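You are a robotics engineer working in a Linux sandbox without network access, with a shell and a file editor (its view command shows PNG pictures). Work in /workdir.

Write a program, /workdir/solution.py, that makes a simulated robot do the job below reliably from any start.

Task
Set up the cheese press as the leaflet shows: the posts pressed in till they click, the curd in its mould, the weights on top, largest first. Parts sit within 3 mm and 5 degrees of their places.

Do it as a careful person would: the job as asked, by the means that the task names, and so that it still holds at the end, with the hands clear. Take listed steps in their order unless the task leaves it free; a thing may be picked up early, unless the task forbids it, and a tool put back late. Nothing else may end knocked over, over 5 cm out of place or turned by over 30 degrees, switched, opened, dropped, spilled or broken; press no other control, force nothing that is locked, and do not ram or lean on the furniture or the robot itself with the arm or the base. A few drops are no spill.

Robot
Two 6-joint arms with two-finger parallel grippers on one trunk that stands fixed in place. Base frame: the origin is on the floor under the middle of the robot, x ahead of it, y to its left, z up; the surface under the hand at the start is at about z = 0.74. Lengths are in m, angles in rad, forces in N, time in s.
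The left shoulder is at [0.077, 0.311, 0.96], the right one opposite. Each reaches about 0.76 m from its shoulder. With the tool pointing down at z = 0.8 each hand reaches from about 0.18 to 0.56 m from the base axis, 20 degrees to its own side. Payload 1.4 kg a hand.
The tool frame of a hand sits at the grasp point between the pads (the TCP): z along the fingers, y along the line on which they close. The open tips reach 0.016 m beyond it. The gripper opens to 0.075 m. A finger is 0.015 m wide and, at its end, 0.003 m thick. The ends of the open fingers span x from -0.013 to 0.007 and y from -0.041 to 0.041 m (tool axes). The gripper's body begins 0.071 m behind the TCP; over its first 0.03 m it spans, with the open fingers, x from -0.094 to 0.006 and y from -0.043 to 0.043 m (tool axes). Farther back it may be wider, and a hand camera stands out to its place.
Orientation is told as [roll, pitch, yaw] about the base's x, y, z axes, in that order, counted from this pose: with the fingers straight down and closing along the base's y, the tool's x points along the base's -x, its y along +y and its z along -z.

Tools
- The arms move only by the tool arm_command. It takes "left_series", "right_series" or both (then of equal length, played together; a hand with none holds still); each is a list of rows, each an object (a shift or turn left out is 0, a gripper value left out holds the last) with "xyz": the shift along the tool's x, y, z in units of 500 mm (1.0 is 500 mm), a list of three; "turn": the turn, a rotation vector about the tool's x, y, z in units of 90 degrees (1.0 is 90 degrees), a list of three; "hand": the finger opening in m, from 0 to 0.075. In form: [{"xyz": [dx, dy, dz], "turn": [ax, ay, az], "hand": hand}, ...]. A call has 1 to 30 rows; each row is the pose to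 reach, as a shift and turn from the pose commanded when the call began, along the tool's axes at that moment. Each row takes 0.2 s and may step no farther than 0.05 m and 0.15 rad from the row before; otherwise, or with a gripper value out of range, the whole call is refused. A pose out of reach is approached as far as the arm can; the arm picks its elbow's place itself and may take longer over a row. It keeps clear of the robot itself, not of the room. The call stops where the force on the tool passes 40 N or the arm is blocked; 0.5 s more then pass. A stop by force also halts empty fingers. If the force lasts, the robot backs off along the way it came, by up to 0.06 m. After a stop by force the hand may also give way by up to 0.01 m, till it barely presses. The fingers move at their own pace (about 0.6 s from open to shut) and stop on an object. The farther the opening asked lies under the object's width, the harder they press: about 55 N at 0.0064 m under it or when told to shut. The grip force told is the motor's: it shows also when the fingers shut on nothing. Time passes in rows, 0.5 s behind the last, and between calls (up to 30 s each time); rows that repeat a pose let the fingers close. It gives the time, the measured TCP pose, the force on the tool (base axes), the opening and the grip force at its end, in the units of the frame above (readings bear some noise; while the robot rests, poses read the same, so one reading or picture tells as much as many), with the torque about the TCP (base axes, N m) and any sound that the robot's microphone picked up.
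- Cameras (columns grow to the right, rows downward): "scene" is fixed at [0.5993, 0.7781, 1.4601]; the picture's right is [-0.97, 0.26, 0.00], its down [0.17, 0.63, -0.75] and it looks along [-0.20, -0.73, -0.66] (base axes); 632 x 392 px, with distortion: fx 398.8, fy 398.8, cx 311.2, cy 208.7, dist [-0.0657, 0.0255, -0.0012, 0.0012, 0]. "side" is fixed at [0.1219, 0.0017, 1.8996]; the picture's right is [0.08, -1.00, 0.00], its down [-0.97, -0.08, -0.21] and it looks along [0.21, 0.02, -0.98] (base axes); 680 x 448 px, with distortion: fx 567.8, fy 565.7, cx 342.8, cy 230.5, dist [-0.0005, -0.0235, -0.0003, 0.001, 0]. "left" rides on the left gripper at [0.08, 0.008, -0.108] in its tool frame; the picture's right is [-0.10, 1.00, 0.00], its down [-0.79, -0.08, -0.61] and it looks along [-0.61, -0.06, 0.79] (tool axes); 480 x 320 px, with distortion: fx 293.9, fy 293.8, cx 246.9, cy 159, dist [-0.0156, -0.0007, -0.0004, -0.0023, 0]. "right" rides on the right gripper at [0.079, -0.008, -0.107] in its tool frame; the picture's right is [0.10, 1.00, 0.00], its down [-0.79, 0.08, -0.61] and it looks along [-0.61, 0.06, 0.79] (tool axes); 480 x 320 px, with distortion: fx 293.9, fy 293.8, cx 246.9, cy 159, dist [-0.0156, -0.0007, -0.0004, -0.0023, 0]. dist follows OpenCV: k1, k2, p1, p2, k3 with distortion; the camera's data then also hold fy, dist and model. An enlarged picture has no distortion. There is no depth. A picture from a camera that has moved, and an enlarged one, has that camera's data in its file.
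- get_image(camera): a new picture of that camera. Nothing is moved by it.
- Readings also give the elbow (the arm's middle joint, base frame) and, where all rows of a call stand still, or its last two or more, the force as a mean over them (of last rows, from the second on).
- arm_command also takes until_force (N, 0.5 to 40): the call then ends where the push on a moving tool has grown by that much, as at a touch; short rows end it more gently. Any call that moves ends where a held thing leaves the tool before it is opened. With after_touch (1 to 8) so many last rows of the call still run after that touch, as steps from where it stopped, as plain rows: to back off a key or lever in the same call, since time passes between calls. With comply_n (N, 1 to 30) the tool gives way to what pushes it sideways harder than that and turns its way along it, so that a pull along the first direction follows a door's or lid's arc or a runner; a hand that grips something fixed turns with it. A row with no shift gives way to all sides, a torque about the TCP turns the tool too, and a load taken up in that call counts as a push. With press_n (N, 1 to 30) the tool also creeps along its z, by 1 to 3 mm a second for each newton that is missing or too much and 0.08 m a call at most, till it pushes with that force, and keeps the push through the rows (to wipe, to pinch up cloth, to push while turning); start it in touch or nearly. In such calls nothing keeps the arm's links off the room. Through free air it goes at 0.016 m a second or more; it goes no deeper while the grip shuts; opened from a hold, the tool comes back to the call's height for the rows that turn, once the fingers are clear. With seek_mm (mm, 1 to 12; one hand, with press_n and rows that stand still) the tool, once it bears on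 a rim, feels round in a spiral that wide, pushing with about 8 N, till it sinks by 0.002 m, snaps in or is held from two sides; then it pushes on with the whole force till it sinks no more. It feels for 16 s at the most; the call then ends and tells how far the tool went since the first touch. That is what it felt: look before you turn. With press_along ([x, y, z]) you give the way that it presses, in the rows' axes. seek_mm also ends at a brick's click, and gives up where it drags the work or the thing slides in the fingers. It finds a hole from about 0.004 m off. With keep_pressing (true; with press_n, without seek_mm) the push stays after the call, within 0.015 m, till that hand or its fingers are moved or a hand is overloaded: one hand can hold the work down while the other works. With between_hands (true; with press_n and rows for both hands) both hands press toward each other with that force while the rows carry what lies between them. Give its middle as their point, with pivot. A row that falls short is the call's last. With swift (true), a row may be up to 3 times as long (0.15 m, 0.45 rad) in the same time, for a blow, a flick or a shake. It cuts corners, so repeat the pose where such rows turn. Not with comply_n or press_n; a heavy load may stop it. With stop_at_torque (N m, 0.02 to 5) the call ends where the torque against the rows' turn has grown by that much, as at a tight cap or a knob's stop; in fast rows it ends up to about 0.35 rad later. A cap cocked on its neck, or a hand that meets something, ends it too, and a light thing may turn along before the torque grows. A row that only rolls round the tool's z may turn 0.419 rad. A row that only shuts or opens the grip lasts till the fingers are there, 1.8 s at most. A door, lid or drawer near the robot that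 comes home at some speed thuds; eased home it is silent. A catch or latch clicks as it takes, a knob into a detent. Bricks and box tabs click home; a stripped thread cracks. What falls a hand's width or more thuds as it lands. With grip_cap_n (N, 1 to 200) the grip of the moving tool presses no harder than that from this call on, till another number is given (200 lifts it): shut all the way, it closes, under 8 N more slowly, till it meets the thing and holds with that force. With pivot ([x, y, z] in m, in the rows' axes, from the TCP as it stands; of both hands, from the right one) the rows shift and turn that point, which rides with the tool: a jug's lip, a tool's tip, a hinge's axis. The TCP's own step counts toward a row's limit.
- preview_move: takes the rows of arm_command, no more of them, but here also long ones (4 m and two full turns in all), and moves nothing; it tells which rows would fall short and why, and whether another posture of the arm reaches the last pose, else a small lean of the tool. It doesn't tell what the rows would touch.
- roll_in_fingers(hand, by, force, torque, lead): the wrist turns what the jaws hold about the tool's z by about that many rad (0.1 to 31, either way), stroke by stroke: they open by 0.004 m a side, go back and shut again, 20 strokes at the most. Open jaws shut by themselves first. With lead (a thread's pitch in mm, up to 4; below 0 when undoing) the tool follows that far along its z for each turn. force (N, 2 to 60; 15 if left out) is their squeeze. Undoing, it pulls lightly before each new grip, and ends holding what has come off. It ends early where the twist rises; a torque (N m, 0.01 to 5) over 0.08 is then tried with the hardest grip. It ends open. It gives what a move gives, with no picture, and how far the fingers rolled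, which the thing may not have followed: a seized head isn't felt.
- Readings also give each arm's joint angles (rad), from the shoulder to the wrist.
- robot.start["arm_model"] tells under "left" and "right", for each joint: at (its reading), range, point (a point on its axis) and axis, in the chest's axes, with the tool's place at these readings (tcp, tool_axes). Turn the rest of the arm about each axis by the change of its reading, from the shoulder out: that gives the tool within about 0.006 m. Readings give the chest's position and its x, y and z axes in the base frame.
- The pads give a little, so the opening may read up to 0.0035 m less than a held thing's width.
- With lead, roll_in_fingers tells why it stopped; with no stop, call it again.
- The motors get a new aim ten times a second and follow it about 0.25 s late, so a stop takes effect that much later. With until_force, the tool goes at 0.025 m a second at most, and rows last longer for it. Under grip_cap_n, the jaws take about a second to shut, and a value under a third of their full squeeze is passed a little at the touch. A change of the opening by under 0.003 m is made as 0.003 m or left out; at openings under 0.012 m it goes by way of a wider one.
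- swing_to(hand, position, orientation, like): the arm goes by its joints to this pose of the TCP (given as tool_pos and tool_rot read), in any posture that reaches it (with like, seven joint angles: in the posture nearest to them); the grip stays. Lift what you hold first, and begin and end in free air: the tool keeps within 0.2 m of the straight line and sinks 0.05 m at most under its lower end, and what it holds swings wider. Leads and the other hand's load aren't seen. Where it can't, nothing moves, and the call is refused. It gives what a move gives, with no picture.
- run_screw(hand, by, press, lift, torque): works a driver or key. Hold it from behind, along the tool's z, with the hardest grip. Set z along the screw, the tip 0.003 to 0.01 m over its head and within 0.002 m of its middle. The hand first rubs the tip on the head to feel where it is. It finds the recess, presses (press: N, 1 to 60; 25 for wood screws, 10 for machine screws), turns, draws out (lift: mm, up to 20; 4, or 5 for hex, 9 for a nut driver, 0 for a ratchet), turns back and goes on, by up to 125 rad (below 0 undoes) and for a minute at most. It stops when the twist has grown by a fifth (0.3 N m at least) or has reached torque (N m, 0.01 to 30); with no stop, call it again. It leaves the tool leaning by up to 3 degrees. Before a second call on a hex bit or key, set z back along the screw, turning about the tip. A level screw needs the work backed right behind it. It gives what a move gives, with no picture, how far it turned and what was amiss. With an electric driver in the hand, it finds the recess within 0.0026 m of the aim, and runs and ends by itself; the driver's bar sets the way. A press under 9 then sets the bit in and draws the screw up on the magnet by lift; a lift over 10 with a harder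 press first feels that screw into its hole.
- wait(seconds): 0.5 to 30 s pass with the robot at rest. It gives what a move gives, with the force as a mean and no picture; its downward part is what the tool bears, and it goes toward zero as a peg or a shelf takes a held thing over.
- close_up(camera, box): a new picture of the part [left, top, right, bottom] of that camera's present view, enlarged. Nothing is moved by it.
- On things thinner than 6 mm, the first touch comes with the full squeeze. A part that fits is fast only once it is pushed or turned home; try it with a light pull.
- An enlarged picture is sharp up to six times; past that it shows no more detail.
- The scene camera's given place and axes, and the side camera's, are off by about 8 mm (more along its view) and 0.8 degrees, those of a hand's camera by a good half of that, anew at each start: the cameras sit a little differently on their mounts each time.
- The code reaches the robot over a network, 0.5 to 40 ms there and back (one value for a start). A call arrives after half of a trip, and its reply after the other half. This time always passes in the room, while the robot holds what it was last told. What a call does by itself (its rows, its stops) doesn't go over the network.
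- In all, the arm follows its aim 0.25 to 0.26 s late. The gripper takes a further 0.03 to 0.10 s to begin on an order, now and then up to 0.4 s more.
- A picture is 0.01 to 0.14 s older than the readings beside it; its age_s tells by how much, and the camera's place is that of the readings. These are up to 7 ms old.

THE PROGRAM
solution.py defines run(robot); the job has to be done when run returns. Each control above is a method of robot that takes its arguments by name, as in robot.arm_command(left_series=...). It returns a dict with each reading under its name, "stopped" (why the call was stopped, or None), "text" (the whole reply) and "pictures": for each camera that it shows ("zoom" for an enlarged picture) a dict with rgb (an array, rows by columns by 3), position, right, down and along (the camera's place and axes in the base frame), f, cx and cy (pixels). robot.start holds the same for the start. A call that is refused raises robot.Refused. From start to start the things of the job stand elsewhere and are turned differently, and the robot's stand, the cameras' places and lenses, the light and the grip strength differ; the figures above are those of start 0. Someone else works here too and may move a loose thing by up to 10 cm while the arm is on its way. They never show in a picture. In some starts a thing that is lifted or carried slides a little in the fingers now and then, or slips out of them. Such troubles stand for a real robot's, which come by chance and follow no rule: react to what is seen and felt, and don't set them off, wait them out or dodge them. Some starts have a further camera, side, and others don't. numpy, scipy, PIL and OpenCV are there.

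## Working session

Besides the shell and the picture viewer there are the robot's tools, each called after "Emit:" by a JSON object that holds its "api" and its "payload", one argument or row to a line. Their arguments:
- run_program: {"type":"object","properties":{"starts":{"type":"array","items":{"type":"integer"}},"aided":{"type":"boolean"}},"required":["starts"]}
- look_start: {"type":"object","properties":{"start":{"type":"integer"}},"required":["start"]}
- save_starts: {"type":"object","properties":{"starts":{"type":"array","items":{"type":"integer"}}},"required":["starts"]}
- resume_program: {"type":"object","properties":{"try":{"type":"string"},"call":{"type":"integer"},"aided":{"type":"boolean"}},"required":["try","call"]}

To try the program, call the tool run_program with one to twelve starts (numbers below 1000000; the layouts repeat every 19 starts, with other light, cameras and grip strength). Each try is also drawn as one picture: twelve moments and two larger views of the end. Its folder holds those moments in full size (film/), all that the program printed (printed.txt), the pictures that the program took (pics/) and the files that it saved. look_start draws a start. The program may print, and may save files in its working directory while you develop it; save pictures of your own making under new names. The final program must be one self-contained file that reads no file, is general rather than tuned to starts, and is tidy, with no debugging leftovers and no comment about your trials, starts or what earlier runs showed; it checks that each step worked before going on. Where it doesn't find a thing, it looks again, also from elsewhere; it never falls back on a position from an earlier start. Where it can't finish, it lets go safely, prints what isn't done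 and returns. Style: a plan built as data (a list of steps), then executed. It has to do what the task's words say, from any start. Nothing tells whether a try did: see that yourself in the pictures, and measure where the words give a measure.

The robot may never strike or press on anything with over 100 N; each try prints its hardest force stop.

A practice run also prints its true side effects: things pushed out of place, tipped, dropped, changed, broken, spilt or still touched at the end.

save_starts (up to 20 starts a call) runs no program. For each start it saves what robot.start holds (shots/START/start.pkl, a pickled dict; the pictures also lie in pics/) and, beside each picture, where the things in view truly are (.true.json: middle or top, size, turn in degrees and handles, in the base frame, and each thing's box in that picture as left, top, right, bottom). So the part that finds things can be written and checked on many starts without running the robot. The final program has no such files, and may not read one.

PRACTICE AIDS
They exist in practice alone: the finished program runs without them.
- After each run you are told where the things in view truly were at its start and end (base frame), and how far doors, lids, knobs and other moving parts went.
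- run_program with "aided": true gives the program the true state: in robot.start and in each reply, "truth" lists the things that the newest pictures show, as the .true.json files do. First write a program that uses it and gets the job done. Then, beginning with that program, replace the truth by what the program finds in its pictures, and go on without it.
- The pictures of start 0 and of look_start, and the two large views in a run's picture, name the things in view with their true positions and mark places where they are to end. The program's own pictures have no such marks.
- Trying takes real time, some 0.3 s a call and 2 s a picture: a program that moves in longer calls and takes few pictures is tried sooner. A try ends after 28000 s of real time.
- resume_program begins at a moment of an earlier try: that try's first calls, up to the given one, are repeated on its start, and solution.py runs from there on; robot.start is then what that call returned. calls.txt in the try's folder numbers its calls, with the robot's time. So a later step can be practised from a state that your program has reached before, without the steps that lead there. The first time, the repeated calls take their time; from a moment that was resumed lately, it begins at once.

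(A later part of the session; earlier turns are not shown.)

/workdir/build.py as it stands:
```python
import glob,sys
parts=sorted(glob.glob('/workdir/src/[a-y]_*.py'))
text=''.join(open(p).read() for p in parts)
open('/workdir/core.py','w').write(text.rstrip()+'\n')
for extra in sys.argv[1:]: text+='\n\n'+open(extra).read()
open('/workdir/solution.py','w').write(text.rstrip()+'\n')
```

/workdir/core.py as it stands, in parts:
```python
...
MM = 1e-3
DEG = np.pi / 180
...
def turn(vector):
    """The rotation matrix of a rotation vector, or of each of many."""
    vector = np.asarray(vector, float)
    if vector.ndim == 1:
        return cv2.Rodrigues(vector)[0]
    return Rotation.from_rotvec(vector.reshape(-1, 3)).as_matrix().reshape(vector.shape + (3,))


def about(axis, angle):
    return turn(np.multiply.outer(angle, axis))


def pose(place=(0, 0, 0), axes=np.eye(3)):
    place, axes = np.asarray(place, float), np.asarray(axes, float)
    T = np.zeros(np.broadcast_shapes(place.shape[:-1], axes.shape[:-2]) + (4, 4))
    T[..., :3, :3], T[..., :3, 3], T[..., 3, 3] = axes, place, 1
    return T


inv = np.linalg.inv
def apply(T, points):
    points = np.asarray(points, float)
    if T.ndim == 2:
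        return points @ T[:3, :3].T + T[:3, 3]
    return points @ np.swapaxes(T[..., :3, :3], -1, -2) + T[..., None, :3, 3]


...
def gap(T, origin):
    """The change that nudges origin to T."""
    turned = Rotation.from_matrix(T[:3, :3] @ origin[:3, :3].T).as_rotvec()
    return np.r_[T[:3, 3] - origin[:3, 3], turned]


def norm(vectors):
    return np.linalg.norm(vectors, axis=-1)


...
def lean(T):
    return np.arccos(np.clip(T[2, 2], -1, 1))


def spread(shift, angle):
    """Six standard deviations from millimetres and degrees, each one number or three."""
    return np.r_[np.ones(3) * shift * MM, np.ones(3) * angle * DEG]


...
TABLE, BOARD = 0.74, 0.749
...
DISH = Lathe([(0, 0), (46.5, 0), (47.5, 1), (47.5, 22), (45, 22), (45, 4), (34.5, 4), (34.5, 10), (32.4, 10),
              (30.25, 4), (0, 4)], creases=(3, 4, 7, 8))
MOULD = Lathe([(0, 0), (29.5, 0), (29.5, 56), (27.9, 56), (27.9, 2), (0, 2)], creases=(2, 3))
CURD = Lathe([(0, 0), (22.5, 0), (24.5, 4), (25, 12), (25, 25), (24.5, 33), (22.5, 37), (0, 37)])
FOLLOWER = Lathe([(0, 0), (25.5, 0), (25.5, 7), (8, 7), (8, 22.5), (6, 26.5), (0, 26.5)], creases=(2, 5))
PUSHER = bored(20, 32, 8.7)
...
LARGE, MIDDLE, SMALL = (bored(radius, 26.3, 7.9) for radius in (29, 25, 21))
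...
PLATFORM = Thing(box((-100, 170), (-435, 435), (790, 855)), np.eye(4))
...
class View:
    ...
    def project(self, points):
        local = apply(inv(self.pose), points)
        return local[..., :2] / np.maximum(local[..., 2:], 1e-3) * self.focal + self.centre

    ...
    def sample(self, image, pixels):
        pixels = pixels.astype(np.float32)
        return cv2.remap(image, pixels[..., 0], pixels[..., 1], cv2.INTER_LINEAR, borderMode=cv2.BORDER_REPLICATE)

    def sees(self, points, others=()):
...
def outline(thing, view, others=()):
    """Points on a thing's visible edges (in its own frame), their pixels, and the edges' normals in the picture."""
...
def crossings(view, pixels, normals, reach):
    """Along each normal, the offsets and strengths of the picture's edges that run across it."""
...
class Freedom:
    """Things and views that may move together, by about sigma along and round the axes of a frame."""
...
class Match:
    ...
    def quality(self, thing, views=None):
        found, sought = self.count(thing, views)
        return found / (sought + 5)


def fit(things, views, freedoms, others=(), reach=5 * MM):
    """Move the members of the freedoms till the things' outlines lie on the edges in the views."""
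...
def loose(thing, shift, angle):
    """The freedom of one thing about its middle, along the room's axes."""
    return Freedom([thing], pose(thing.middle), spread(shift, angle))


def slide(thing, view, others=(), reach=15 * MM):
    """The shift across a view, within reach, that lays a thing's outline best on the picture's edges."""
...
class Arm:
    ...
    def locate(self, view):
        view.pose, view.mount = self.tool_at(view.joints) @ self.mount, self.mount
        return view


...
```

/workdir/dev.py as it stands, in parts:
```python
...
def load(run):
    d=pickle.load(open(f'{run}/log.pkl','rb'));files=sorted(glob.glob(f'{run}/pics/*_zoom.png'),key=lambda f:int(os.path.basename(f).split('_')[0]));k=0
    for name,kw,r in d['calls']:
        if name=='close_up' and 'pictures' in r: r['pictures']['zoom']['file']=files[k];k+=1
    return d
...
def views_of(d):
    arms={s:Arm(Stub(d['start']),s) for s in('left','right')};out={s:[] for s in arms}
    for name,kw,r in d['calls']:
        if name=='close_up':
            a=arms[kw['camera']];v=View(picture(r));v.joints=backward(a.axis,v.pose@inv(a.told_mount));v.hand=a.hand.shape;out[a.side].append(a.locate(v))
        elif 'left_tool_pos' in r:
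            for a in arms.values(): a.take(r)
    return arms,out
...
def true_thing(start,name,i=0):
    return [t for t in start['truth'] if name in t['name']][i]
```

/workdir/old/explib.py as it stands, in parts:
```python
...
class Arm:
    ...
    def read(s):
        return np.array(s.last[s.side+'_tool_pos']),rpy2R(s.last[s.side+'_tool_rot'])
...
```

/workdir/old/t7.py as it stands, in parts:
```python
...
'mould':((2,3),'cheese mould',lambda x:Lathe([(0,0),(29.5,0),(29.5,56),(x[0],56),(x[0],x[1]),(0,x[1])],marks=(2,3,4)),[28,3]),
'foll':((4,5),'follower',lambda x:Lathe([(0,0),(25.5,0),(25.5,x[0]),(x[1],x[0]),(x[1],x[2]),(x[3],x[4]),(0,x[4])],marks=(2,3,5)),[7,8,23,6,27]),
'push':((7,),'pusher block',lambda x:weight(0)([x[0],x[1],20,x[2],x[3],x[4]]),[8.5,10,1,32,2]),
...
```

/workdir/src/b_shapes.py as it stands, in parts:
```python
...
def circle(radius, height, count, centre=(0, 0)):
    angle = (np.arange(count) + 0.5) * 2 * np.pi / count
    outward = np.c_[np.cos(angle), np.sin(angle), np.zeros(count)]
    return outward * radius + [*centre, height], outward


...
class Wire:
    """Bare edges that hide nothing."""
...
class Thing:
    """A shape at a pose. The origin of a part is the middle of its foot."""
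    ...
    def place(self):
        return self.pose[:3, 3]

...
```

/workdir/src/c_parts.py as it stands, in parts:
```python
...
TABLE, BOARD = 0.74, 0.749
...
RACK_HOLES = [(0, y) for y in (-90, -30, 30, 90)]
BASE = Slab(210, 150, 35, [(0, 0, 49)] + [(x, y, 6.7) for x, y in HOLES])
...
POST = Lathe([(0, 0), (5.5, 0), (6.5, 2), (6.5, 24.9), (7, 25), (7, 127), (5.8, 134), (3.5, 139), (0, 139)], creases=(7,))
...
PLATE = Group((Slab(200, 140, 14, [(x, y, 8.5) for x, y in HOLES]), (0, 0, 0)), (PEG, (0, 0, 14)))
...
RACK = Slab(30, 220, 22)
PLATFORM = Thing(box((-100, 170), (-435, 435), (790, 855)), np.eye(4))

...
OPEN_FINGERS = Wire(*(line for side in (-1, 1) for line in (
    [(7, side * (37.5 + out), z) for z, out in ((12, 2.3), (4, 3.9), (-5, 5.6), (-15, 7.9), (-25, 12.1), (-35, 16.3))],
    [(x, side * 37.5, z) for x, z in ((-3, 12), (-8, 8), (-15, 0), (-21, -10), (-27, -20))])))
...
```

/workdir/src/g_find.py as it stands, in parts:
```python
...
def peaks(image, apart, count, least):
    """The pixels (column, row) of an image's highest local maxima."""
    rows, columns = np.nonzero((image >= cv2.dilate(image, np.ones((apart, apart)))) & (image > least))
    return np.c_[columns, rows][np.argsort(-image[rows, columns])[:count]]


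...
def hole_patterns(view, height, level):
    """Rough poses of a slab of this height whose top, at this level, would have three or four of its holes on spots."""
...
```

```bash
cd /workdir && cat >> dev.py <<'E'
def calibrated(run,cal=pickle.load(open('/workdir/cal.pkl','rb'))):
    d=load(run);arms,V=views_of(d);S,A,base=cal[run]
    for k,a in arms.items():
        a.errors,a.mount,a.stand=A[k]
        for v in V[k]: a.locate(v)
    b=true_thing(d['start'],'base');yaw=np.arctan2(base[1,0],base[0,0]);yaw+=np.radians((b['yaw']-np.degrees(yaw)+90)%180-90)
    d['toworld']=base@inv(pose([*b['centre'][:2],TABLE],about(Z,yaw)));d['base']=base
    return d,arms,V
RUNS=sorted(glob.glob('runs/00[67]_*'))
E
cat > tfing.py <<'E'
from dev import *
Vs=[]
for run in RUNS:
    d,arms,V=calibrated(run)
    for k,a in arms.items():
        v=copy.copy(V[k][0]);v.tones=np.mean([x.tones for x in V[k]],0);v.hand=None;Vs.append((v,a.mount))
zo=np.array([13,8,2,-5,-12,-19,-27,-35.]);out=np.interp(-zo,[-12,-4,5,15,25,35],[2.3,3.9,5.6,7.9,12.1,16.3])
zi=np.array([13,9,5,0,-6,-13,-20.]);far=np.interp(-zi,[-12,-8,0,10,20],[-3,-8,-15,-21,-27])
def wire(): return Wire(*(l for s in(-1,1) for l in([(7,s*(37.5+o),z) for z,o in zip(zo,out)],[(x,s*37.5,z) for z,x in zip(zi,far)])))
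for it in range(4):
    F=Thing(wire(),np.eye(4));do=[];di=[];G=[];Q=[]
    for v,m in Vs:
        v.pose=m;v.pose=pose(-slide(F,v,reach=8*MM))@v.pose
        M=fit([F],[v],[Freedom([v],v.pose,spread(10,0.001))],reach=2*MM);G.append(gap(v.pose,m)[:3]*1e3);Q.append(M.quality(F))
        def off(P,D,T):
            p=v.project(P);t=v.project(P+T*1e-4)-p;n=t[:,::-1]*[-1,1]/norm(t)[:,None]
            o,s=crossings(v,p,n,3);r=o[np.arange(len(p)),s.argmax(1)];return r/(((v.project(P+D*1e-3)-p)*n).sum(1))
        for s in(-1,1):
            P=np.c_[7+0*zo,s*(37.5+out),zo]*MM;do.append(off(P,Y*s,np.gradient(P,axis=0)*100))
            P=np.c_[far,s*37.5+0*zi,zi]*MM;di.append(off(P,X,np.gradient(P,axis=0)*100))
    g=np.mean(G,0);print('shift',g,np.std(G,0),'q',np.round([np.mean(Q),np.min(Q)],2),'\n',np.median(do,0),np.std(do,0),'\n',np.median(di,0),np.std(di,0))
    out+=np.median(do,0);far+=np.median(di,0)
print(list(zip(zo,out.round(1))));print(list(zip(far.round(1),zi)))
E
python tfing.py | sed 's/np.float64//g' | tail -8
cat > tcol.py <<'E'
from dev import *
NAMES={'dish':DISH,'mould':MOULD,'curd':CURD,'follower':FOLLOWER,'pusher':PUSHER,'large':LARGE,'middle':MIDDLE,'small':SMALL}
import collections
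C=collections.defaultdict(list);FITS={}
for run in RUNS:
    d,arms,V=calibrated(run);line=''
    for n,sh in NAMES.items():
        t=true_thing(d['start'],n);side='left' if sh.height>0.0265 or n in('dish','follower') else 'right'
        c=apply(d['toworld'],t['centre']);views=[v for v in V[side] if v.sees(c[None],[PLATFORM])[0]]
        best=None
        for k in range(9 if t['tilt'] else 1):
            R=turn(np.radians(t['tilt'])*np.array([np.cos(k*0.7),np.sin(k*0.7),0]));th=Thing(sh,pose(c-R@sh.middle,R))
            if not views: continue
            M=fit([th],views,[loose(th,5,6)]+[Freedom([v],v.pose,spread(0.7,0.15)) for v in views],[PLATFORM],3*MM)
            for v in views: arms[side].locate(v)
            if best is None or M.quality(th)>best[0]: best=M.quality(th),th
        if best is None: line+=f' {n[:3]} none';continue
        q,th=best;FITS[run,n]=th.pose
        line+=f" {n[:3]} {len(views)} {q:.2f} {((th.middle-c)*1e3).round().astype(int).tolist()} {lean(th.pose)/DEG:.0f}/{t['tilt']}".replace(', ',',')
        for v in views:
            rr={'dish':0.04,'mould':0.022}.get(n,sh.radius*0.7);P=apply(th.pose,circle(rr,sh.height*(0.3 if n=='follower' else 0.9),24)[0]);P=P[v.sees(P,[PLATFORM])]
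            if len(P)>15:
                col=np.median(v.sample(v.tones,v.project(P)[None])[0],0);C[n].append(col)
    print(run[-2:],line)
pickle.dump(FITS,open('fits.pkl','wb'))
for n,c in C.items():
    c=np.log(np.array(c));f=np.c_[np.exp(c[:,1]),c[:,0]-c[:,1],c[:,2]-c[:,1]];print(n,len(c),np.percentile(f,[2,50,98],axis=0).T.ravel())
E
python tcol.py | cut -c1-230
```

```text
shift [-0.04 -0.15 -0.51] [0.95 0.99 0.92] q [0.93 0.92] 
 [-0.02  0.02  0.02  0.02  0.02  0.01  0.02  0.01] [0.8  0.09 0.07 0.06 0.06 0.11 0.15 0.19] 
 [1.13 0.07 0.07 0.09 0.04 0.05 0.04] [1.35 0.59 0.41 0.33 0.21 0.53 0.99]
shift [ 0.   -0.14 -0.59] [0.95 0.98 0.92] q [0.93 0.93] 
 [-0.02  0.02  0.02  0.02  0.02  0.01  0.01  0.01] [1.02 0.09 0.07 0.06 0.06 0.12 0.16 0.2 ] 
 [1.43 0.12 0.14 0.09 0.08 0.08 0.08] [1.54 0.6  0.4  0.32 0.21 0.54 1.  ]
[((13.0), (2.1)), ((8.0), (3.5)), ((2.0), (4.6)), ((-5.0), (5.9)), ((-12.0), (7.1)), ((-19.0), (9.6)), ((-27.0), (12.9)), ((-35.0), (16.3))]
[((1.6), (13.0)), ((-6.4), (9.0)), ((-9.9), (5.0)), ((-14.6), (0.0)), ((-18.7), (-6.0)), ((-23.1), (-13.0)), ((-27.7), (-20.0))]
20  dis 2 0.71 [0,2,-2] 2/0 mou 5 0.85 [0,0,2] 1/0 cur 7 0.84 [0,-1,5] 2/0 fol 2 0.62 [1,1,4] 6/0 pus 4 0.87 [3,1,0] 2/0 lar 1 0.86 [0,-2,2] 11/14 mid 3 0.92 [2,-3,1] 1/0 sma 4 0.93 [0,-1,-1] 1/0
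21  dis 4 0.81 [-1,1,-1] 1/0 mou 10 0.91 [-1,1,2] 1/0 cur 8 0.91 [-1,1,2] 1/0 fol 4 0.71 [-2,1,2] 2/0 pus 6 0.93 [0,1,1] 1/0 lar 5 0.98 [1,0,0] 1/0 mid 3 0.96 [-1,0,2] 17/20 sma 5 0.95 [0,0,0] 1/0
22  dis 3 0.82 [0,2,1] 2/0 mou 6 0.92 [3,1,0] 1/0 cur 7 0.96 [3,3,3] 15/15 fol 2 0.71 [2,4,3] 2/0 pus 5 0.94 [2,2,-1] 1/0 lar 3 0.87 [-1,-1,-1] 11/11 mid 5 0.95 [0,0,0] 1/0 sma 4 0.93 [0,1,1] 1/0
23  dis 4 0.75 [0,0,0] 1/0 mou 7 0.97 [0,0,2] 0/0 cur 7 0.83 [-2,-2,3] 2/0 fol 3 0.75 [-1,-1,1] 1/0 pus 5 0.97 [-1,-1,2] 1/0 lar 1 0.93 [0,-2,-1] 2/0 mid 2 0.89 [-1,-3,-1] 17/18 sma 4 0.93 [0,-1,0] 1/0
24  dis 6 0.83 [-1,1,0] 0/0 mou 7 0.92 [-1,0,4] 0/0 cur 7 0.83 [-4,-1,3] 0/0 fol 4 0.60 [-2,-1,3] 3/0 pus 8 0.96 [-2,0,3] 2/0 lar 5 0.93 [2,-1,-1] 2/0 mid 3 0.96 [0,-2,2] 9/11 sma 5 0.97 [1,-2,0] 1/0
25  dis 4 0.84 [1,0,-3] 7/9 mou 10 0.92 [0,0,2] 1/0 cur 6 0.92 [-2,-1,2] 18/15 fol 5 0.69 [-2,-1,3] 2/0 pus 6 0.95 [-1,0,2] 1/0 lar 5 0.98 [-1,0,1] 1/0 mid 3 0.91 [-1,1,3] 10/12 sma 5 0.97 [0,0,0] 1/0
27  dis 6 0.78 [-1,0,0] 0/0 mou 9 0.93 [-1,0,3] 1/0 cur 6 0.87 [-1,1,2] 20/18 fol 5 0.69 [-2,0,3] 2/0 pus 2 0.94 [-2,0,-1] 15/16 lar 5 0.96 [0,-1,-1] 1/0 mid 3 0.94 [0,-1,1] 1/0 sma 5 0.95 [0,-1,0] 1/0
28  dis 2 0.71 [-1,1,-1] 1/0 mou 4 0.90 [-1,0,4] 1/0 cur 7 0.80 [-2,-1,5] 2/0 fol 3 0.85 [-1,0,2] 3/0 pus 2 0.89 [-1,2,-3] 13/15 lar 4 0.92 [1,-1,-1] 1/0 mid 1 0.88 [1,-2,-1] 15/17 sma 3 0.89 [0,0,0] 18/19
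29  dis 5 0.78 [-1,0,1] 1/0 mou 7 0.93 [0,0,3] 0/0 cur 7 0.87 [-1,-2,4] 1/0 fol 3 0.73 [0,-1,3] 2/0 pus 6 0.86 [0,0,2] 1/0 lar 3 0.96 [-3,0,1] 1/0 mid 2 0.92 [-3,-1,2] 1/0 sma 5 0.96 [-1,0,0] 1/0
30  dis 5 0.80 [-2,0,1] 1/0 mou 10 0.96 [-1,1,2] 1/0 cur 6 0.86 [-3,1,0] 1/0 fol 6 0.71 [-3,0,2] 2/0 pus 3 0.95 [-3,-1,1] 1/0 lar 4 0.96 [1,0,1] 2/0 mid 3 0.92 [1,-1,2] 12/14 sma 6 0.94 [1,0,0] 1/0
31  dis 2 0.75 [-4,-1,0] 1/0 mou 7 0.91 [-1,1,2] 1/0 cur 6 0.92 [-4,1,3] 2/0 fol 3 0.78 [-3,-1,3] 2/0 pus 6 0.97 [-2,1,0] 1/0 lar 4 0.96 [0,-2,0] 1/0 mid 3 0.93 [-1,-3,1] 18/18 sma 4 0.93 [0,-2,0] 0/0
34  dis 5 0.74 [-3,-2,0] 1/0 mou 9 0.95 [-3,-1,3] 0/0 cur 7 0.87 [-4,-1,2] 1/0 fol 5 0.82 [-3,-2,3] 2/0 pus 7 0.95 [-3,-1,2] 1/0 lar 4 0.98 [4,-3,0] 1/0 mid 2 0.95 [4,-7,1] 17/20 sma 5 0.97 [3,-2,0] 1/0
35  dis 4 0.78 [-2,0,0] 0/0 mou 8 0.91 [-1,0,2] 0/0 cur 5 0.89 [-3,0,3] 19/15 fol 3 0.52 [-3,0,2] 2/0 pus 3 0.91 [-2,0,-1] 16/16 lar 2 0.95 [1,-2,3] 1/0 mid 1 0.89 [2,-2,4] 1/0 sma 2 0.91 [0,0,1] 0/0
36  dis 2 0.82 [-1,2,-1] 2/0 mou 6 0.87 [2,1,2] 2/0 cur 6 0.91 [1,4,3] 3/0 fol 4 0.66 [1,3,2] 3/0 pus 1 0.82 [0,3,1] 20/21 lar 2 0.92 [-1,0,0] 10/12 mid 2 0.94 [-1,-1,0] 13/14 sma 4 0.96 [-1,0,1] 1/0
37  dis 5 0.82 [0,1,1] 1/0 mou 8 0.93 [0,0,3] 1/0 cur 8 0.84 [0,-1,4] 1/0 fol 3 0.72 [1,0,3] 2/0 pus 8 0.96 [1,0,2] 1/0 lar 2 0.94 [-2,1,0] 13/15 mid 3 0.96 [-3,-1,0] 1/0 sma 4 0.96 [-1,1,-1] 1/0
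dish 45 [102.13 113.09 127.75  -0.42  -0.31  -0.2    0.2    0.24   0.28]
mould 98 [170.67 195.59 224.71  -0.05   0.     0.02  -0.05  -0.02   0.01]
curd 86 [215.46 239.28 259.11  -0.02   0.02   0.04  -0.16  -0.13  -0.08]
follower 52 [227.98 245.6  259.36  -0.05  -0.     0.02  -0.03  -0.01   0.01]
pusher 68 [122.22 149.52 169.26   0.03   0.11   0.15  -0.12  -0.09  -0.03]
large 41 [110.73 138.48 151.66  -0.03  -0.01   0.03  -0.02   0.     0.03]
middle 35 [114.   137.02 151.93  -0.03  -0.     0.04  -0.02   0.     0.03]
small 62 [109.71 137.08 150.98  -0.03  -0.     0.05  -0.02   0.     0.03]
```

```bash
cd /workdir && python - <<'E'
p='/workdir/src/c_parts.py';s=open(p).read()
a=s.index("    [(7, side * (37.5 + out)");b=s.index("\n\n",a)
s=s[:a]+"""    [(7, side * (37.5 + out), z) for z, out in ((12, 2.5), (8, 3.5), (2, 4.6), (-12, 7.1), (-19, 9.6), (-35, 16.3))],
    [(x, side * 37.5, z) for x, z in ((-6.4, 9), (-9.9, 5), (-14.6, 0), (-18.7, -6), (-27.7, -20))])))"""+s[b:]
s=s.replace("""PLATFORM = """,'''
# Colours as a picture's tones give them: green, log(red / green), log(blue / green); and how far each may be off.
BLACK = (135, 0, 0), (35, 0.05, 0.05)
COLOURS = {DISH: ((115, -0.3, 0.24), (35, 0.13, 0.1)), MOULD: ((205, 0, -0.01), (45, 0.05, 0.05)),
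           CURD: ((240, 0.02, -0.13), (35, 0.05, 0.05)), FOLLOWER: ((245, 0, -0.01), (35, 0.05, 0.05)),
           PUSHER: ((145, 0.11, -0.08), (25, 0.06, 0.05)), LARGE: BLACK, MIDDLE: BLACK, SMALL: BLACK}

PLATFORM = ''')
open(p,'w').write(s)
E
cat >> src/g_find.py <<'E'
CELL = 2.5 * MM
GRID = np.stack(np.meshgrid(np.arange(0.14, 0.78, CELL), np.arange(-0.68, 0.72, CELL)), -1)


def on_grid(level):
    return np.dstack([GRID, np.full(GRID.shape[:2], level)])


def shifted(image, shift):
    """An image of the grid whose cells show what lies this far from them."""
    matrix = np.c_[np.eye(2), -np.asarray(shift) / CELL]
    return cv2.warpAffine(image, matrix, image.shape[1::-1])


def in_sight(view, level, others):
    """Which cells of the grid a view sees at a level, judged on a coarser grid."""
    coarse = on_grid(level)[::4, ::4]
    seen = view.sees(coarse.reshape(-1, 3), others).reshape(coarse.shape[:2])
    return cv2.resize(seen.astype(np.float32), GRID.shape[1::-1], interpolation=cv2.INTER_NEAREST)


def likeness(tones, shape):
    """How much each of these tones is the colour of a shape, from 0 to 1."""
    colour, tolerance = np.array(COLOURS[shape], np.float32)
    red, green, blue = np.moveaxis(tones, -1, 0)
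    features = np.stack([green, np.log(red / green), np.log(blue / green)], -1)
    return 1 / (1 + (((features - colour) / tolerance) ** 2).sum(-1) / 2) ** 2


def colour_match(thing, views, others):
    """The likeness of the pixels that a thing covers."""
    points = apply(thing.pose, thing.shape.skin * [0.6, 0.6, 0.7] + Z * 0.15 * thing.shape.height)
    if thing.shape is FOLLOWER:
        points = apply(thing.pose, circle(0.017, 0.005, 24)[0])
    others = [other for other in others if other is not thing]
    tones = [view.sample(view.tones, view.project(points)[None])[0][view.sees(points, others)] for view in views]
    tones = np.concatenate(tones)
    return np.median(likeness(tones, thing.shape)) if len(tones) else 0


def round_spots(shape, views, others, level):
    """Places where the views show a patch of a shape's colour at this level, ringed by edges at about its radius."""
    radius, total, weight = shape.radius, 0, 0.3
    disc = cv2.getStructuringElement(cv2.MORPH_ELLIPSE, (int(0.7 * radius / CELL) * 2 + 1,) * 2)
    play = cv2.getStructuringElement(cv2.MORPH_ELLIPSE, (5, 5))
    for view in views:
        seen = in_sight(view, level, others)
        tones = view.sample(view.tones, view.project(on_grid(level)))
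        gx, gy = (cv2.Sobel(tones, -1, *order, scale=1 / 8) for order in ((1, 0), (0, 1)))
        ring = 0
        for x, y, _ in circle(1, 0, 16)[0][:8]:
            edge = np.maximum(norm(gx * x + gy * y) - norm(gx * y - gy * x), 0)
            edge = cv2.dilate(edge / (edge + 4), play) * seen
            ring = ring + (shifted(edge, (radius * x, radius * y)) + shifted(edge, (-radius * x, -radius * y))) / 16
        patch = cv2.filter2D(likeness(tones, shape) * seen, -1, disc / disc.sum())
        share = cv2.blur(seen, (int(2 * radius / CELL),) * 2) ** 2 / (1 + (norm(GRID - view.place[:2]) / 0.3) ** 4)
        total, weight = total + share * patch * ring ** 2, weight + share
    score = cv2.GaussianBlur(total / weight, (0, 0), 1.2)
    return [GRID[row, column] for column, row in peaks(score, int(radius / CELL) * 2 + 1, 5, 0.01)]


def best_views(views, thing, others, count=4):
    """The views that show most of a thing."""
    shown = [len(outline(thing, view, others)[0]) for view in views]
    return [views[i] for i in np.argsort(shown)[::-1][:count] if shown[i] >= 20]


def fit_from(starts, shape, views, others, shift, reach, enough=0.88):
    """Fit a shape from each of some poses; give the best thing and its quality."""
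    best = 0, None
    for start in starts:
        thing, copies = Thing(shape, start), [copy.copy(view) for view in views]
        play = [Freedom([view], view.pose, spread(1, 0.15)) for view in copies[1:]]
        match = fit([thing], copies, [loose(thing, shift, 7)] + play, others, reach)
        best = max(best, (match.quality(thing), thing), key=lambda entry: entry[0])
        if best[0] > enough:
            break
    return best


def leanings(T, shape, angle, count=6):
    """A pose, and the same leant by an angle to all sides about the shape's middle."""
    middle = pose(apply(T, shape.middle))
    return [T] + [middle @ pose(axes=turn(way * angle)) @ inv(middle) @ T for way in circle(1, 0, count)[0]]


def find_round(shape, views, others):
    """A round part that stands or leans somewhere on the table."""
    rim = 0.007 if shape is FOLLOWER else shape.height
    best = 0.4, None
    for spot in round_spots(shape, views, others, BOARD - 0.003 + rim):
        guess = Thing(shape, pose([*spot, BOARD - 0.003]))
        chosen = best_views(views, guess, others)
        if not chosen or overlaps(guess, others):
            continue
        quality, thing = fit_from(leanings(guess.pose, shape, 15 * DEG), shape, chosen, others, (6, 6, 4), 5 * MM)
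        if quality > 0.55 and abs(thing.middle[2] - guess.middle[2]) < 0.014:
            best = max(best, (quality * colour_match(thing, chosen, others) ** 0.25, thing), key=lambda entry: entry[0])
        if best[0] > 0.8:
            break
    return best[1]


def overlaps(thing, others):
    return any(other.shape.distance(apply(inv(other.pose), thing.middle)) < 0.5 * min(thing.shape.radius, 0.02)
               for other in others if other.name)


def rod_support(views, others, level, way):
    """For each cell of the grid: how well the views show the two sides of a post whose middle is there."""
    middles, total, weight = on_grid(level), 0, 0.5
    for view in views:
        smooth = cv2.GaussianBlur(view.tones, (0, 0), 1.0)
        gx, gy = (cv2.Sobel(smooth, -1, *order, scale=1 / 8) for order in ((1, 0), (0, 1)))
        across = np.cross(middles - view.place, way)
        across *= POST.radius / norm(across)[..., None]
        along = view.project(middles + 0.01 * way) - view.project(middles)
        tx, ty = np.moveaxis(along / (norm(along)[..., None] + 1e-9), -1, 0)[..., None].astype(np.float32)
        for distance in np.linspace(-0.045, 0.045, 5):
            centres = middles + distance * way
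            seen = shifted(in_sight(view, centres[0, 0, 2], others), distance * way[:2])
            for side in (-1, 1):
                pixels = view.project(centres + side * across)
                x, y = view.sample(gx, pixels), view.sample(gy, pixels)
                edge = np.maximum(norm(x * ty - y * tx) - 3 * norm(x * tx + y * ty), 0)
                total, weight = total + seen * edge / (edge + 3) / 10, weight + seen / 10
    return cv2.GaussianBlur((total / weight).astype(np.float32), (0, 0), 0.8)


def find_rack(views, others):
    """The rack and its four posts."""
    support = rod_support(views, others, BOARD + 0.08, Z)
    holes = np.c_[RACK_HOLES, np.zeros(4)] * MM
    headings = np.arange(-14, 15) * DEG
    scores = np.array([sum(shifted(support, (about(Z, heading) @ hole)[:2]) for hole in holes) for heading in headings])
    for column, row in peaks(scores.max(0), 11, 4, 0.3):
        rack = Thing(RACK, pose([*GRID[row, column], BOARD], about(Z, headings[scores[:, row, column].argmax()])))
        posts = [Thing(POST, rack.pose @ pose(hole)) for hole in holes]
        chosen = [copy.copy(view) for view in best_views(views, posts[1], others, 5)]
        freedoms = [Freedom([rack] + posts, rack.pose, spread((5, 5, 3), (0.5, 0.5, 2)))]
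        freedoms += [Freedom([view], view.pose, spread(1, 0.15)) for view in chosen]
        match = fit(posts, chosen, freedoms, others + [rack], 3 * MM)
        if min(match.quality(post) for post in posts) > 0.5:
            return rack, posts
    return None


def find_plate(views, others):
    slab = PLATE.members[0][0]
    best = 0.6, None
    for view in views:
        for T in hole_patterns(view, slab.height, BOARD + slab.height)[:3]:
            chosen = best_views(views, Thing(PLATE, T), others)
            if chosen and not any(norm(other.place[:2] - T[:2, 3]) < 0.08 for other in others if other.shape is BASE):
                best = max(best, fit_from([T], PLATE, chosen, others, 6, 6 * MM), key=lambda entry: entry[0])
        if best[0] > 0.85:
            break
    return best[1]


E
python build.py; cat > tfind.py <<'E'
from dev import *
import time,sys,multiprocessing as mp
cv2.setNumThreads(1)
NAMES={'dish':DISH,'mould':MOULD,'curd':CURD,'follower':FOLLOWER,'pusher':PUSHER,'large':LARGE,'middle':MIDDLE,'small':SMALL}
def one(run):
    d,arms,V=calibrated(run);line='';t0=time.time();others=[PLATFORM,Thing(BASE,d['base'],'base')];allv=V['left']+V['right']
    r=find_rack(V['left'][:10],others)
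    if r:
        c=apply(d['toworld'],np.mean([true_thing(d['start'],'post',i)['centre'] for i in range(4)],0));line+=' rack %s'%((r[0].place-c)[:2]*1e3).round();others+=[r[0]]+r[1]
    else: line+=' NO RACK'
    t1=time.time()
    p=find_plate(V['right'][:10],others)
    if p: line+=' plate %s'%((p.place-apply(d['toworld'],true_thing(d['start'],'plate')['centre']))[:2]*1e3).round();others.append(p)
    else: line+=' NO PLATE'
    t2=time.time()
    for n,sh in NAMES.items():
        t=true_thing(d['start'],n);side='right' if sh in(LARGE,MIDDLE,SMALL) else 'left'
        th=find_round(sh,V[side][:10],others)
        if th is None: line+=f' NO {n}';continue
        th.name=n;others.append(th);e=norm(th.middle-apply(d['toworld'],t['centre']))*1e3
        line+=f" {n[:3]} {e:.0f}/{abs(lean(th.pose)/DEG-t['tilt']):.0f}"+'!!'*int(e>9)
    return run[-2:]+line+' t %.0f %.0f %.0f'%(t1-t0,t2-t1,time.time()-t2)
with mp.Pool(2) as P:
    for l in P.map(one,RUNS): print(l)
E
OMP_NUM_THREADS=1 python tfind.py
```

```text
20 rack [-1. -0.] plate [ 3. -3.] dis 3/2 mou 1/1 cur 9/6!! fol 3/7 pus 3/1 lar 3/3 mid 5/1 sma 2/2 t 2 0 13
21 rack [-5.  2.] plate [1. 1.] dis 3/1 mou 2/1 cur 3/2 fol 3/2 pus 2/1 lar 1/1 mid 2/3 sma 1/1 t 2 1 12
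22 rack [-3.  1.] plate [0. 0.] dis 10/25!! mou 6/1 cur 6/2 fol 5/2 pus 5/1 lar 1/0 mid 1/1 sma 1/1 t 2 0 11
23 rack [-3. -0.] plate [ 0. -3.] dis 6/13 mou 1/0 cur 9/3 fol 1/1 pus 2/1 lar 3/1 mid 3/2 sma 1/2 t 2 2 15
24 rack [-3. -0.] plate [ 2. -0.] dis 2/2 mou 5/1 cur 10/5!! fol 2/3 pus 2/1 lar 4/2 mid 161/2!! sma 239/17!! t 2 1 15
25 rack [-6.  1.] plate [-0. -0.] dis 3/1 mou 3/1 cur 1/3 fol 3/1 pus 2/1 lar 1/1 mid 3/1 sma 1/1 t 2 1 13
27 rack [-5.  1.] plate [ 1. -2.] dis 3/2 mou 2/2 cur 6/5 fol 4/3 pus 2/1 lar 3/1 mid 2/1 sma 2/1 t 2 1 10
28 rack [-2.  1.] plate [ 2. -2.] dis 4/3 mou 4/1 cur 10/6!! fol 1/3 NO pusher lar 1/2 mid 1/13 sma 1/11 t 2 0 14
29 rack [ 0. -0.] plate [-2. -3.] dis 1/1 mou 3/1 cur 9/3!! fol 2/2 pus 1/1 lar 3/1 mid 3/1 sma 1/1 t 2 1 13
30 rack [-5.  1.] plate [2. 1.] dis 3/12 mou 1/1 cur 6/8 fol 4/2 pus 3/1 lar 3/2 mid 3/2 sma 2/2 t 2 1 15
31 rack [-5.  1.] plate [-3. -3.] dis 5/10 mou 1/2 cur 11/3!! fol 3/3 pus 3/1 lar 2/2 mid 3/1 sma 3/1 t 2 0 12
34 rack [-6.  0.] plate [ 4. -2.] dis 7/2 mou 3/1 cur 12/7!! fol 4/3 pus 7/1 lar 9/1 mid 9/2!! sma 5/1 t 2 1 12
35 rack [-5.  1.] plate [ 2. -2.] dis 2/0 mou 4/1 cur 2/2 fol 3/5 NO pusher lar 3/1 mid 5/1 sma 0/1 t 2 0 14
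36 rack [-3.  2.] plate [-1. -1.] dis 4/4 mou 3/2 cur 6/4 fol 3/3 NO pusher lar 1/2 mid 1/1 sma 2/1 t 2 0 16
37 rack [-2.  0.] plate [-1. -1.] dis 2/2 mou 3/1 cur 6/4 fol 3/3 pus 3/1 lar 2/2 mid 3/1 sma 2/1 t 2 1 14
```

```bash
cd /workdir; ls; wc -l src/*.py; cat build.py; cat src/a_head.py src/b_shapes.py
```

```text
build.py
cal.pkl
core.py
dev.py
devlog.py
exp1.py
fits.pkl
kin.py
lay.py
mont.py
old
pics
runs
shots
solution.py
src
start0
tcal.py
tcal2.py
tcol.py
tfind.py
tfing.py
tools_layout.py
v
vis.py
   92 src/a_head.py
  194 src/b_shapes.py
   67 src/c_parts.py
   48 src/d_kinematics.py
  175 src/e_vision.py
  135 src/f_arm.py
  197 src/g_find.py
   77 src/h_calibrate.py
  985 total
import glob,sys
parts=sorted(glob.glob('/workdir/src/[a-y]_*.py'))
text=''.join(open(p).read() for p in parts)
open('/workdir/core.py','w').write(text.rstrip()+'\n')
for extra in sys.argv[1:]: text+='\n\n'+open(extra).read()
open('/workdir/solution.py','w').write(text.rstrip()+'\n')
"""Set up the cheese press in the order that its leaflet shows.

Each arm first calibrates its joints and its camera on the press's base. The
parts are found by fitting their outlines to the hand cameras' pictures. One
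hand then brings a part to its seat while the other watches from the side.
Lengths are in metres and angles in radians; shapes are written in millimetres.
"""
import copy
import itertools
from dataclasses import dataclass
from functools import lru_cache

import cv2
import numpy as np
from scipy.optimize import least_squares
from scipy.spatial import ConvexHull
from scipy.spatial.transform import Rotation

MM = 1e-3
DEG = np.pi / 180
X, Y, Z = np.eye(3)


class Trouble(Exception):
    """A step did not go as it should."""


# ---------------------------------------------------------------- poses

def turn(vector):
    """The rotation matrix of a rotation vector, or of each of many."""
    vector = np.asarray(vector, float)
    if vector.ndim == 1:
        return cv2.Rodrigues(vector)[0]
    return Rotation.from_rotvec(vector.reshape(-1, 3)).as_matrix().reshape(vector.shape + (3,))


def about(axis, angle):
    return turn(np.multiply.outer(angle, axis))


def pose(place=(0, 0, 0), axes=np.eye(3)):
    place, axes = np.asarray(place, float), np.asarray(axes, float)
    T = np.zeros(np.broadcast_shapes(place.shape[:-1], axes.shape[:-2]) + (4, 4))
    T[..., :3, :3], T[..., :3, 3], T[..., 3, 3] = axes, place, 1
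    return T


inv = np.linalg.inv


def apply(T, points):
    points = np.asarray(points, float)
    if T.ndim == 2:
        return points @ T[:3, :3].T + T[:3, 3]
    return points @ np.swapaxes(T[..., :3, :3], -1, -2) + T[..., None, :3, 3]


def raised(T, height):
    return pose(np.multiply.outer(height, Z)) @ T


def nudged(T, change):
    """T shifted by change[:3] and turned about its own origin by change[3:]."""
    return pose(T[:3, 3] + change[:3], turn(change[3:]) @ T[:3, :3])


def gap(T, origin):
    """The change that nudges origin to T."""
    turned = Rotation.from_matrix(T[:3, :3] @ origin[:3, :3].T).as_rotvec()
    return np.r_[T[:3, 3] - origin[:3, 3], turned]


def norm(vectors):
    return np.linalg.norm(vectors, axis=-1)


def swing(start, end):
    """The least rotation that takes one unit vector to another."""
    axis = np.cross(start, end)
    return turn(axis / (norm(axis) + 1e-12) * np.arctan2(norm(axis), start @ end))


def lean(T):
    return np.arccos(np.clip(T[2, 2], -1, 1))


def spread(shift, angle):
    """Six standard deviations from millimetres and degrees, each one number or three."""
    return np.r_[np.ones(3) * shift * MM, np.ones(3) * angle * DEG]


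# ---------------------------------------------------------------- shapes
# Each shape gives its edges as seen from an eye (points and tangents), tells
# which points it hides from an eye, and how far points are from its surface.

def circle(radius, height, count, centre=(0, 0)):
    angle = (np.arange(count) + 0.5) * 2 * np.pi / count
    outward = np.c_[np.cos(angle), np.sin(angle), np.zeros(count)]
    return outward * radius + [*centre, height], outward


def line(start, end, step):
    count = max(1, round(norm(end - start) / step))
    along = (np.arange(count)[:, None] + 0.5) / count
    return start + along * (end - start), np.tile((end - start) / norm(end - start), (count, 1))


def joined(edges):
    edges = list(edges) or [(np.zeros((0, 3)), np.zeros((0, 3)))]
    return [np.concatenate(column) for column in zip(*edges)]


class Convex:
    """The hull of some corners."""

    def __init__(self, corners):
        self.corners = np.array(corners, float) * MM
        faces = np.unique(ConvexHull(self.corners).equations.round(7), axis=0)
        self.normals, self.offsets = faces[:, :3], faces[:, 3]
        self.middle = (self.corners.min(0) + self.corners.max(0)) / 2
        self.size = norm(self.corners - self.middle).max()

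    def hides(self, points, eye, margin):
        near = points @ self.normals.T + self.offsets - margin
        far = self.normals @ eye + self.offsets - margin
        with np.errstate(divide='ignore', invalid='ignore'):
            crossing = near / (near - far)
        enters = np.where((near > 0) & (far <= 0), crossing, 0).max(1)
        leaves = np.where((near <= 0) & (far > 0), crossing, 1).min(1)
        return (enters < leaves) & ~((near > 0) & (far > 0)).any(1)

    def distance(self, points):
        return (points @ self.normals.T + self.offsets).max(-1)


def box(x, y, z):
    return Convex(list(itertools.product(x, y, z)))


class Slab(Convex):
    """A flat block with round holes (x, y, radius) in its top."""

    def __init__(self, length, width, height, holes=()):
        super().__init__(list(itertools.product((-length / 2, length / 2), (-width / 2, width / 2), (0, height))))
        self.holes = np.reshape(holes, (-1, 3)) * MM
        self.height = height * MM
        self.rim = np.array([(1, 1, 1), (-1, 1, 1), (-1, -1, 1), (1, -1, 1)]) * [length / 2, width / 2, height] * MM
        rim = joined(self.sides(15 * MM))[0]
        self.skin = np.vstack([rim, rim * [1, 1, 0], rim * [0.5, 0.5, 0]])

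    def sides(self, step):
        return [line(a, b, step) for a, b in zip(self.rim, np.roll(self.rim, 1, axis=0))]

    def edges(self, eye, step):
        found = self.sides(1.5 * step)
        for x, y, radius in self.holes:
            points, outward = circle(radius, self.height, max(20, int(2 * np.pi * radius / step)), (x, y))
            found.append((points, np.cross(Z, outward)))
        return joined(found)

    def distance(self, points):
        beyond = np.abs(points - self.middle) - (self.rim[0] - self.middle)
        return norm(np.maximum(beyond, 0)) + np.minimum(beyond.max(-1), 0)


class Lathe:
    """A round body. Its profile (radius, height) runs from the underside outward, up and back in;
    the corners numbered in creases show as lines even where they are not on the silhouette."""

    def __init__(self, profile, creases=()):
        self.profile, self.creases = np.array(profile, float) * MM, creases
        steps = np.diff(self.profile, axis=0)
        self.lengths = norm(steps)
        self.runs = steps / self.lengths[:, None]
        self.normals = self.runs[:, ::-1] * [1, -1]
        self.radius, self.height = self.profile.max(0)
        self.middle, self.size = Z * self.height / 2, np.hypot(self.radius, self.height / 2)
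        levels = np.linspace(0, self.height, 2 + int(self.height / 0.02))
        self.skin = np.vstack([circle(self.radius, level, 4 + int(self.radius / 0.003))[0] for level in levels])

    def edges(self, eye, step):
        found = []
        for i, (radius, height) in list(enumerate(self.profile))[1:-1]:
            points, outward = circle(radius, height, max(16, int(2 * np.pi * radius / step)))
            before, after = (n[0] * (outward @ eye - radius) + n[1] * (eye[2] - height) > 0
                             for n in self.normals[i - 1:i + 1])
            convex = self.runs[i - 1] @ self.normals[i] > 0
            shown = ((before != after) & convex) | (before & after & (i in self.creases))
            found.append((points[shown], np.cross(Z, outward[shown])))
        for start, end, normal in zip(self.profile, self.profile[1:], self.normals):
            if normal[0] < 0.2 or norm(end - start) < step / 2:
                continue
            cosine = (start[0] - normal[1] * (eye[2] - start[1]) / normal[0]) / (norm(eye[:2]) + 1e-9)
            if abs(cosine) < 1:
                for angle in np.arctan2(eye[1], eye[0]) + np.array([-1, 1]) * np.arccos(cosine):
                    plane = np.array([[np.cos(angle), np.sin(angle), 0], Z])
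                    found.append(line(start @ plane, end @ plane, step))
        return joined(found)

    def hides(self, points, eye, margin):
        depth = norm(eye - points)[:, None]
        way = (eye - points) / depth
        start = self.profile[:-1] + self.normals * margin
        flat = np.abs(self.normals[:, 0]) < 1e-6
        slope = -self.normals[:, 1] / np.where(flat, 1, self.normals[:, 0])
        pp, pw, ww = ((a[:, :2] * b[:, :2]).sum(1)[:, None] for a, b in ((points, points), (points, way), (way, way)))
        r0, r1 = start[:, 0] + slope * (points[:, 2:] - start[:, 1]), slope * way[:, 2:]
        a, b, c = ww - r1 * r1, pw - r0 * r1, pp - r0 * r0
        hidden = np.zeros(len(points), bool)
        with np.errstate(divide='ignore', invalid='ignore'):
            for sign in (-1, 1):
                t = np.where(flat, (start[:, 1] - points[:, 2:]) / way[:, 2:], (sign * np.sqrt(b * b - a * c) - b) / a)
                radius = np.sqrt(pp + 2 * t * pw + t * t * ww) - start[:, 0]
                height = points[:, 2:] + t * way[:, 2:] - start[:, 1]
                along = radius * self.runs[:, 0] + height * self.runs[:, 1]
                off = radius * self.normals[:, 0] + height * self.normals[:, 1]
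                within = (along > -margin) & (along < self.lengths + margin) & (np.abs(off) < 1e-5)
                hidden |= (within & (t > 0.4 * MM) & (t < depth)).any(1)
        return hidden

    def distance(self, points):
        radius, height = norm(points[..., :2]), points[..., 2]
        least, inside = np.inf, False
        for (r, z), (dr, dz), length in zip(self.profile, self.runs, self.lengths):
            along = np.clip((radius - r) * dr + (height - z) * dz, 0, length)
            least = np.minimum(least, np.hypot(radius - r - along * dr, height - z - along * dz))
            if dz:
                inside = inside ^ (((z > height) != (z + length * dz > height)) & (radius < r + (height - z) * dr / dz))
        return np.where(inside, -least, least)


class Wire:
    """Bare edges that hide nothing."""

    def __init__(self, *lines):
        self.lines = [np.array(points, float) * MM for points in lines]
        self.middle = np.vstack(self.lines).mean(0)

    def edges(self, eye, step):
        return joined(line(a, b, step) for points in self.lines for a, b in zip(points, points[1:]))

    def hides(self, points, eye, margin):
        return np.zeros(len(points), bool)


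class Group:
    """Shapes fixed to each other, each given with its offset."""

    def __init__(self, *members):
        self.members = [(shape, np.array(offset, float) * MM) for shape, offset in members]
        balls = np.array([(*(shape.middle + offset), shape.size) for shape, offset in self.members])
        self.middle = balls[:, :3].mean(0)
        self.size = (norm(balls[:, :3] - self.middle) + balls[:, 3]).max()

    @property
    def skin(self):
        return np.vstack([shape.skin + offset for shape, offset in self.members])

    def edges(self, eye, step):
        found = [(shape.edges(eye - offset, step), offset) for shape, offset in self.members]
        return joined((points + offset, tangents) for (points, tangents), offset in found)

    def hides(self, points, eye, margin):
        return np.any([shape.hides(points - offset, eye - offset, margin) for shape, offset in self.members], axis=0)

    def distance(self, points):
        return np.min([shape.distance(points - offset) for shape, offset in self.members], axis=0)


@dataclass(eq=False)
class Thing:
    """A shape at a pose. The origin of a part is the middle of its foot."""
    shape: object
    pose: np.ndarray
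    name: str = ''

    @property
    def place(self):
        return self.pose[:3, 3]

    @property
    def middle(self):
        return apply(self.pose, self.shape.middle)
```

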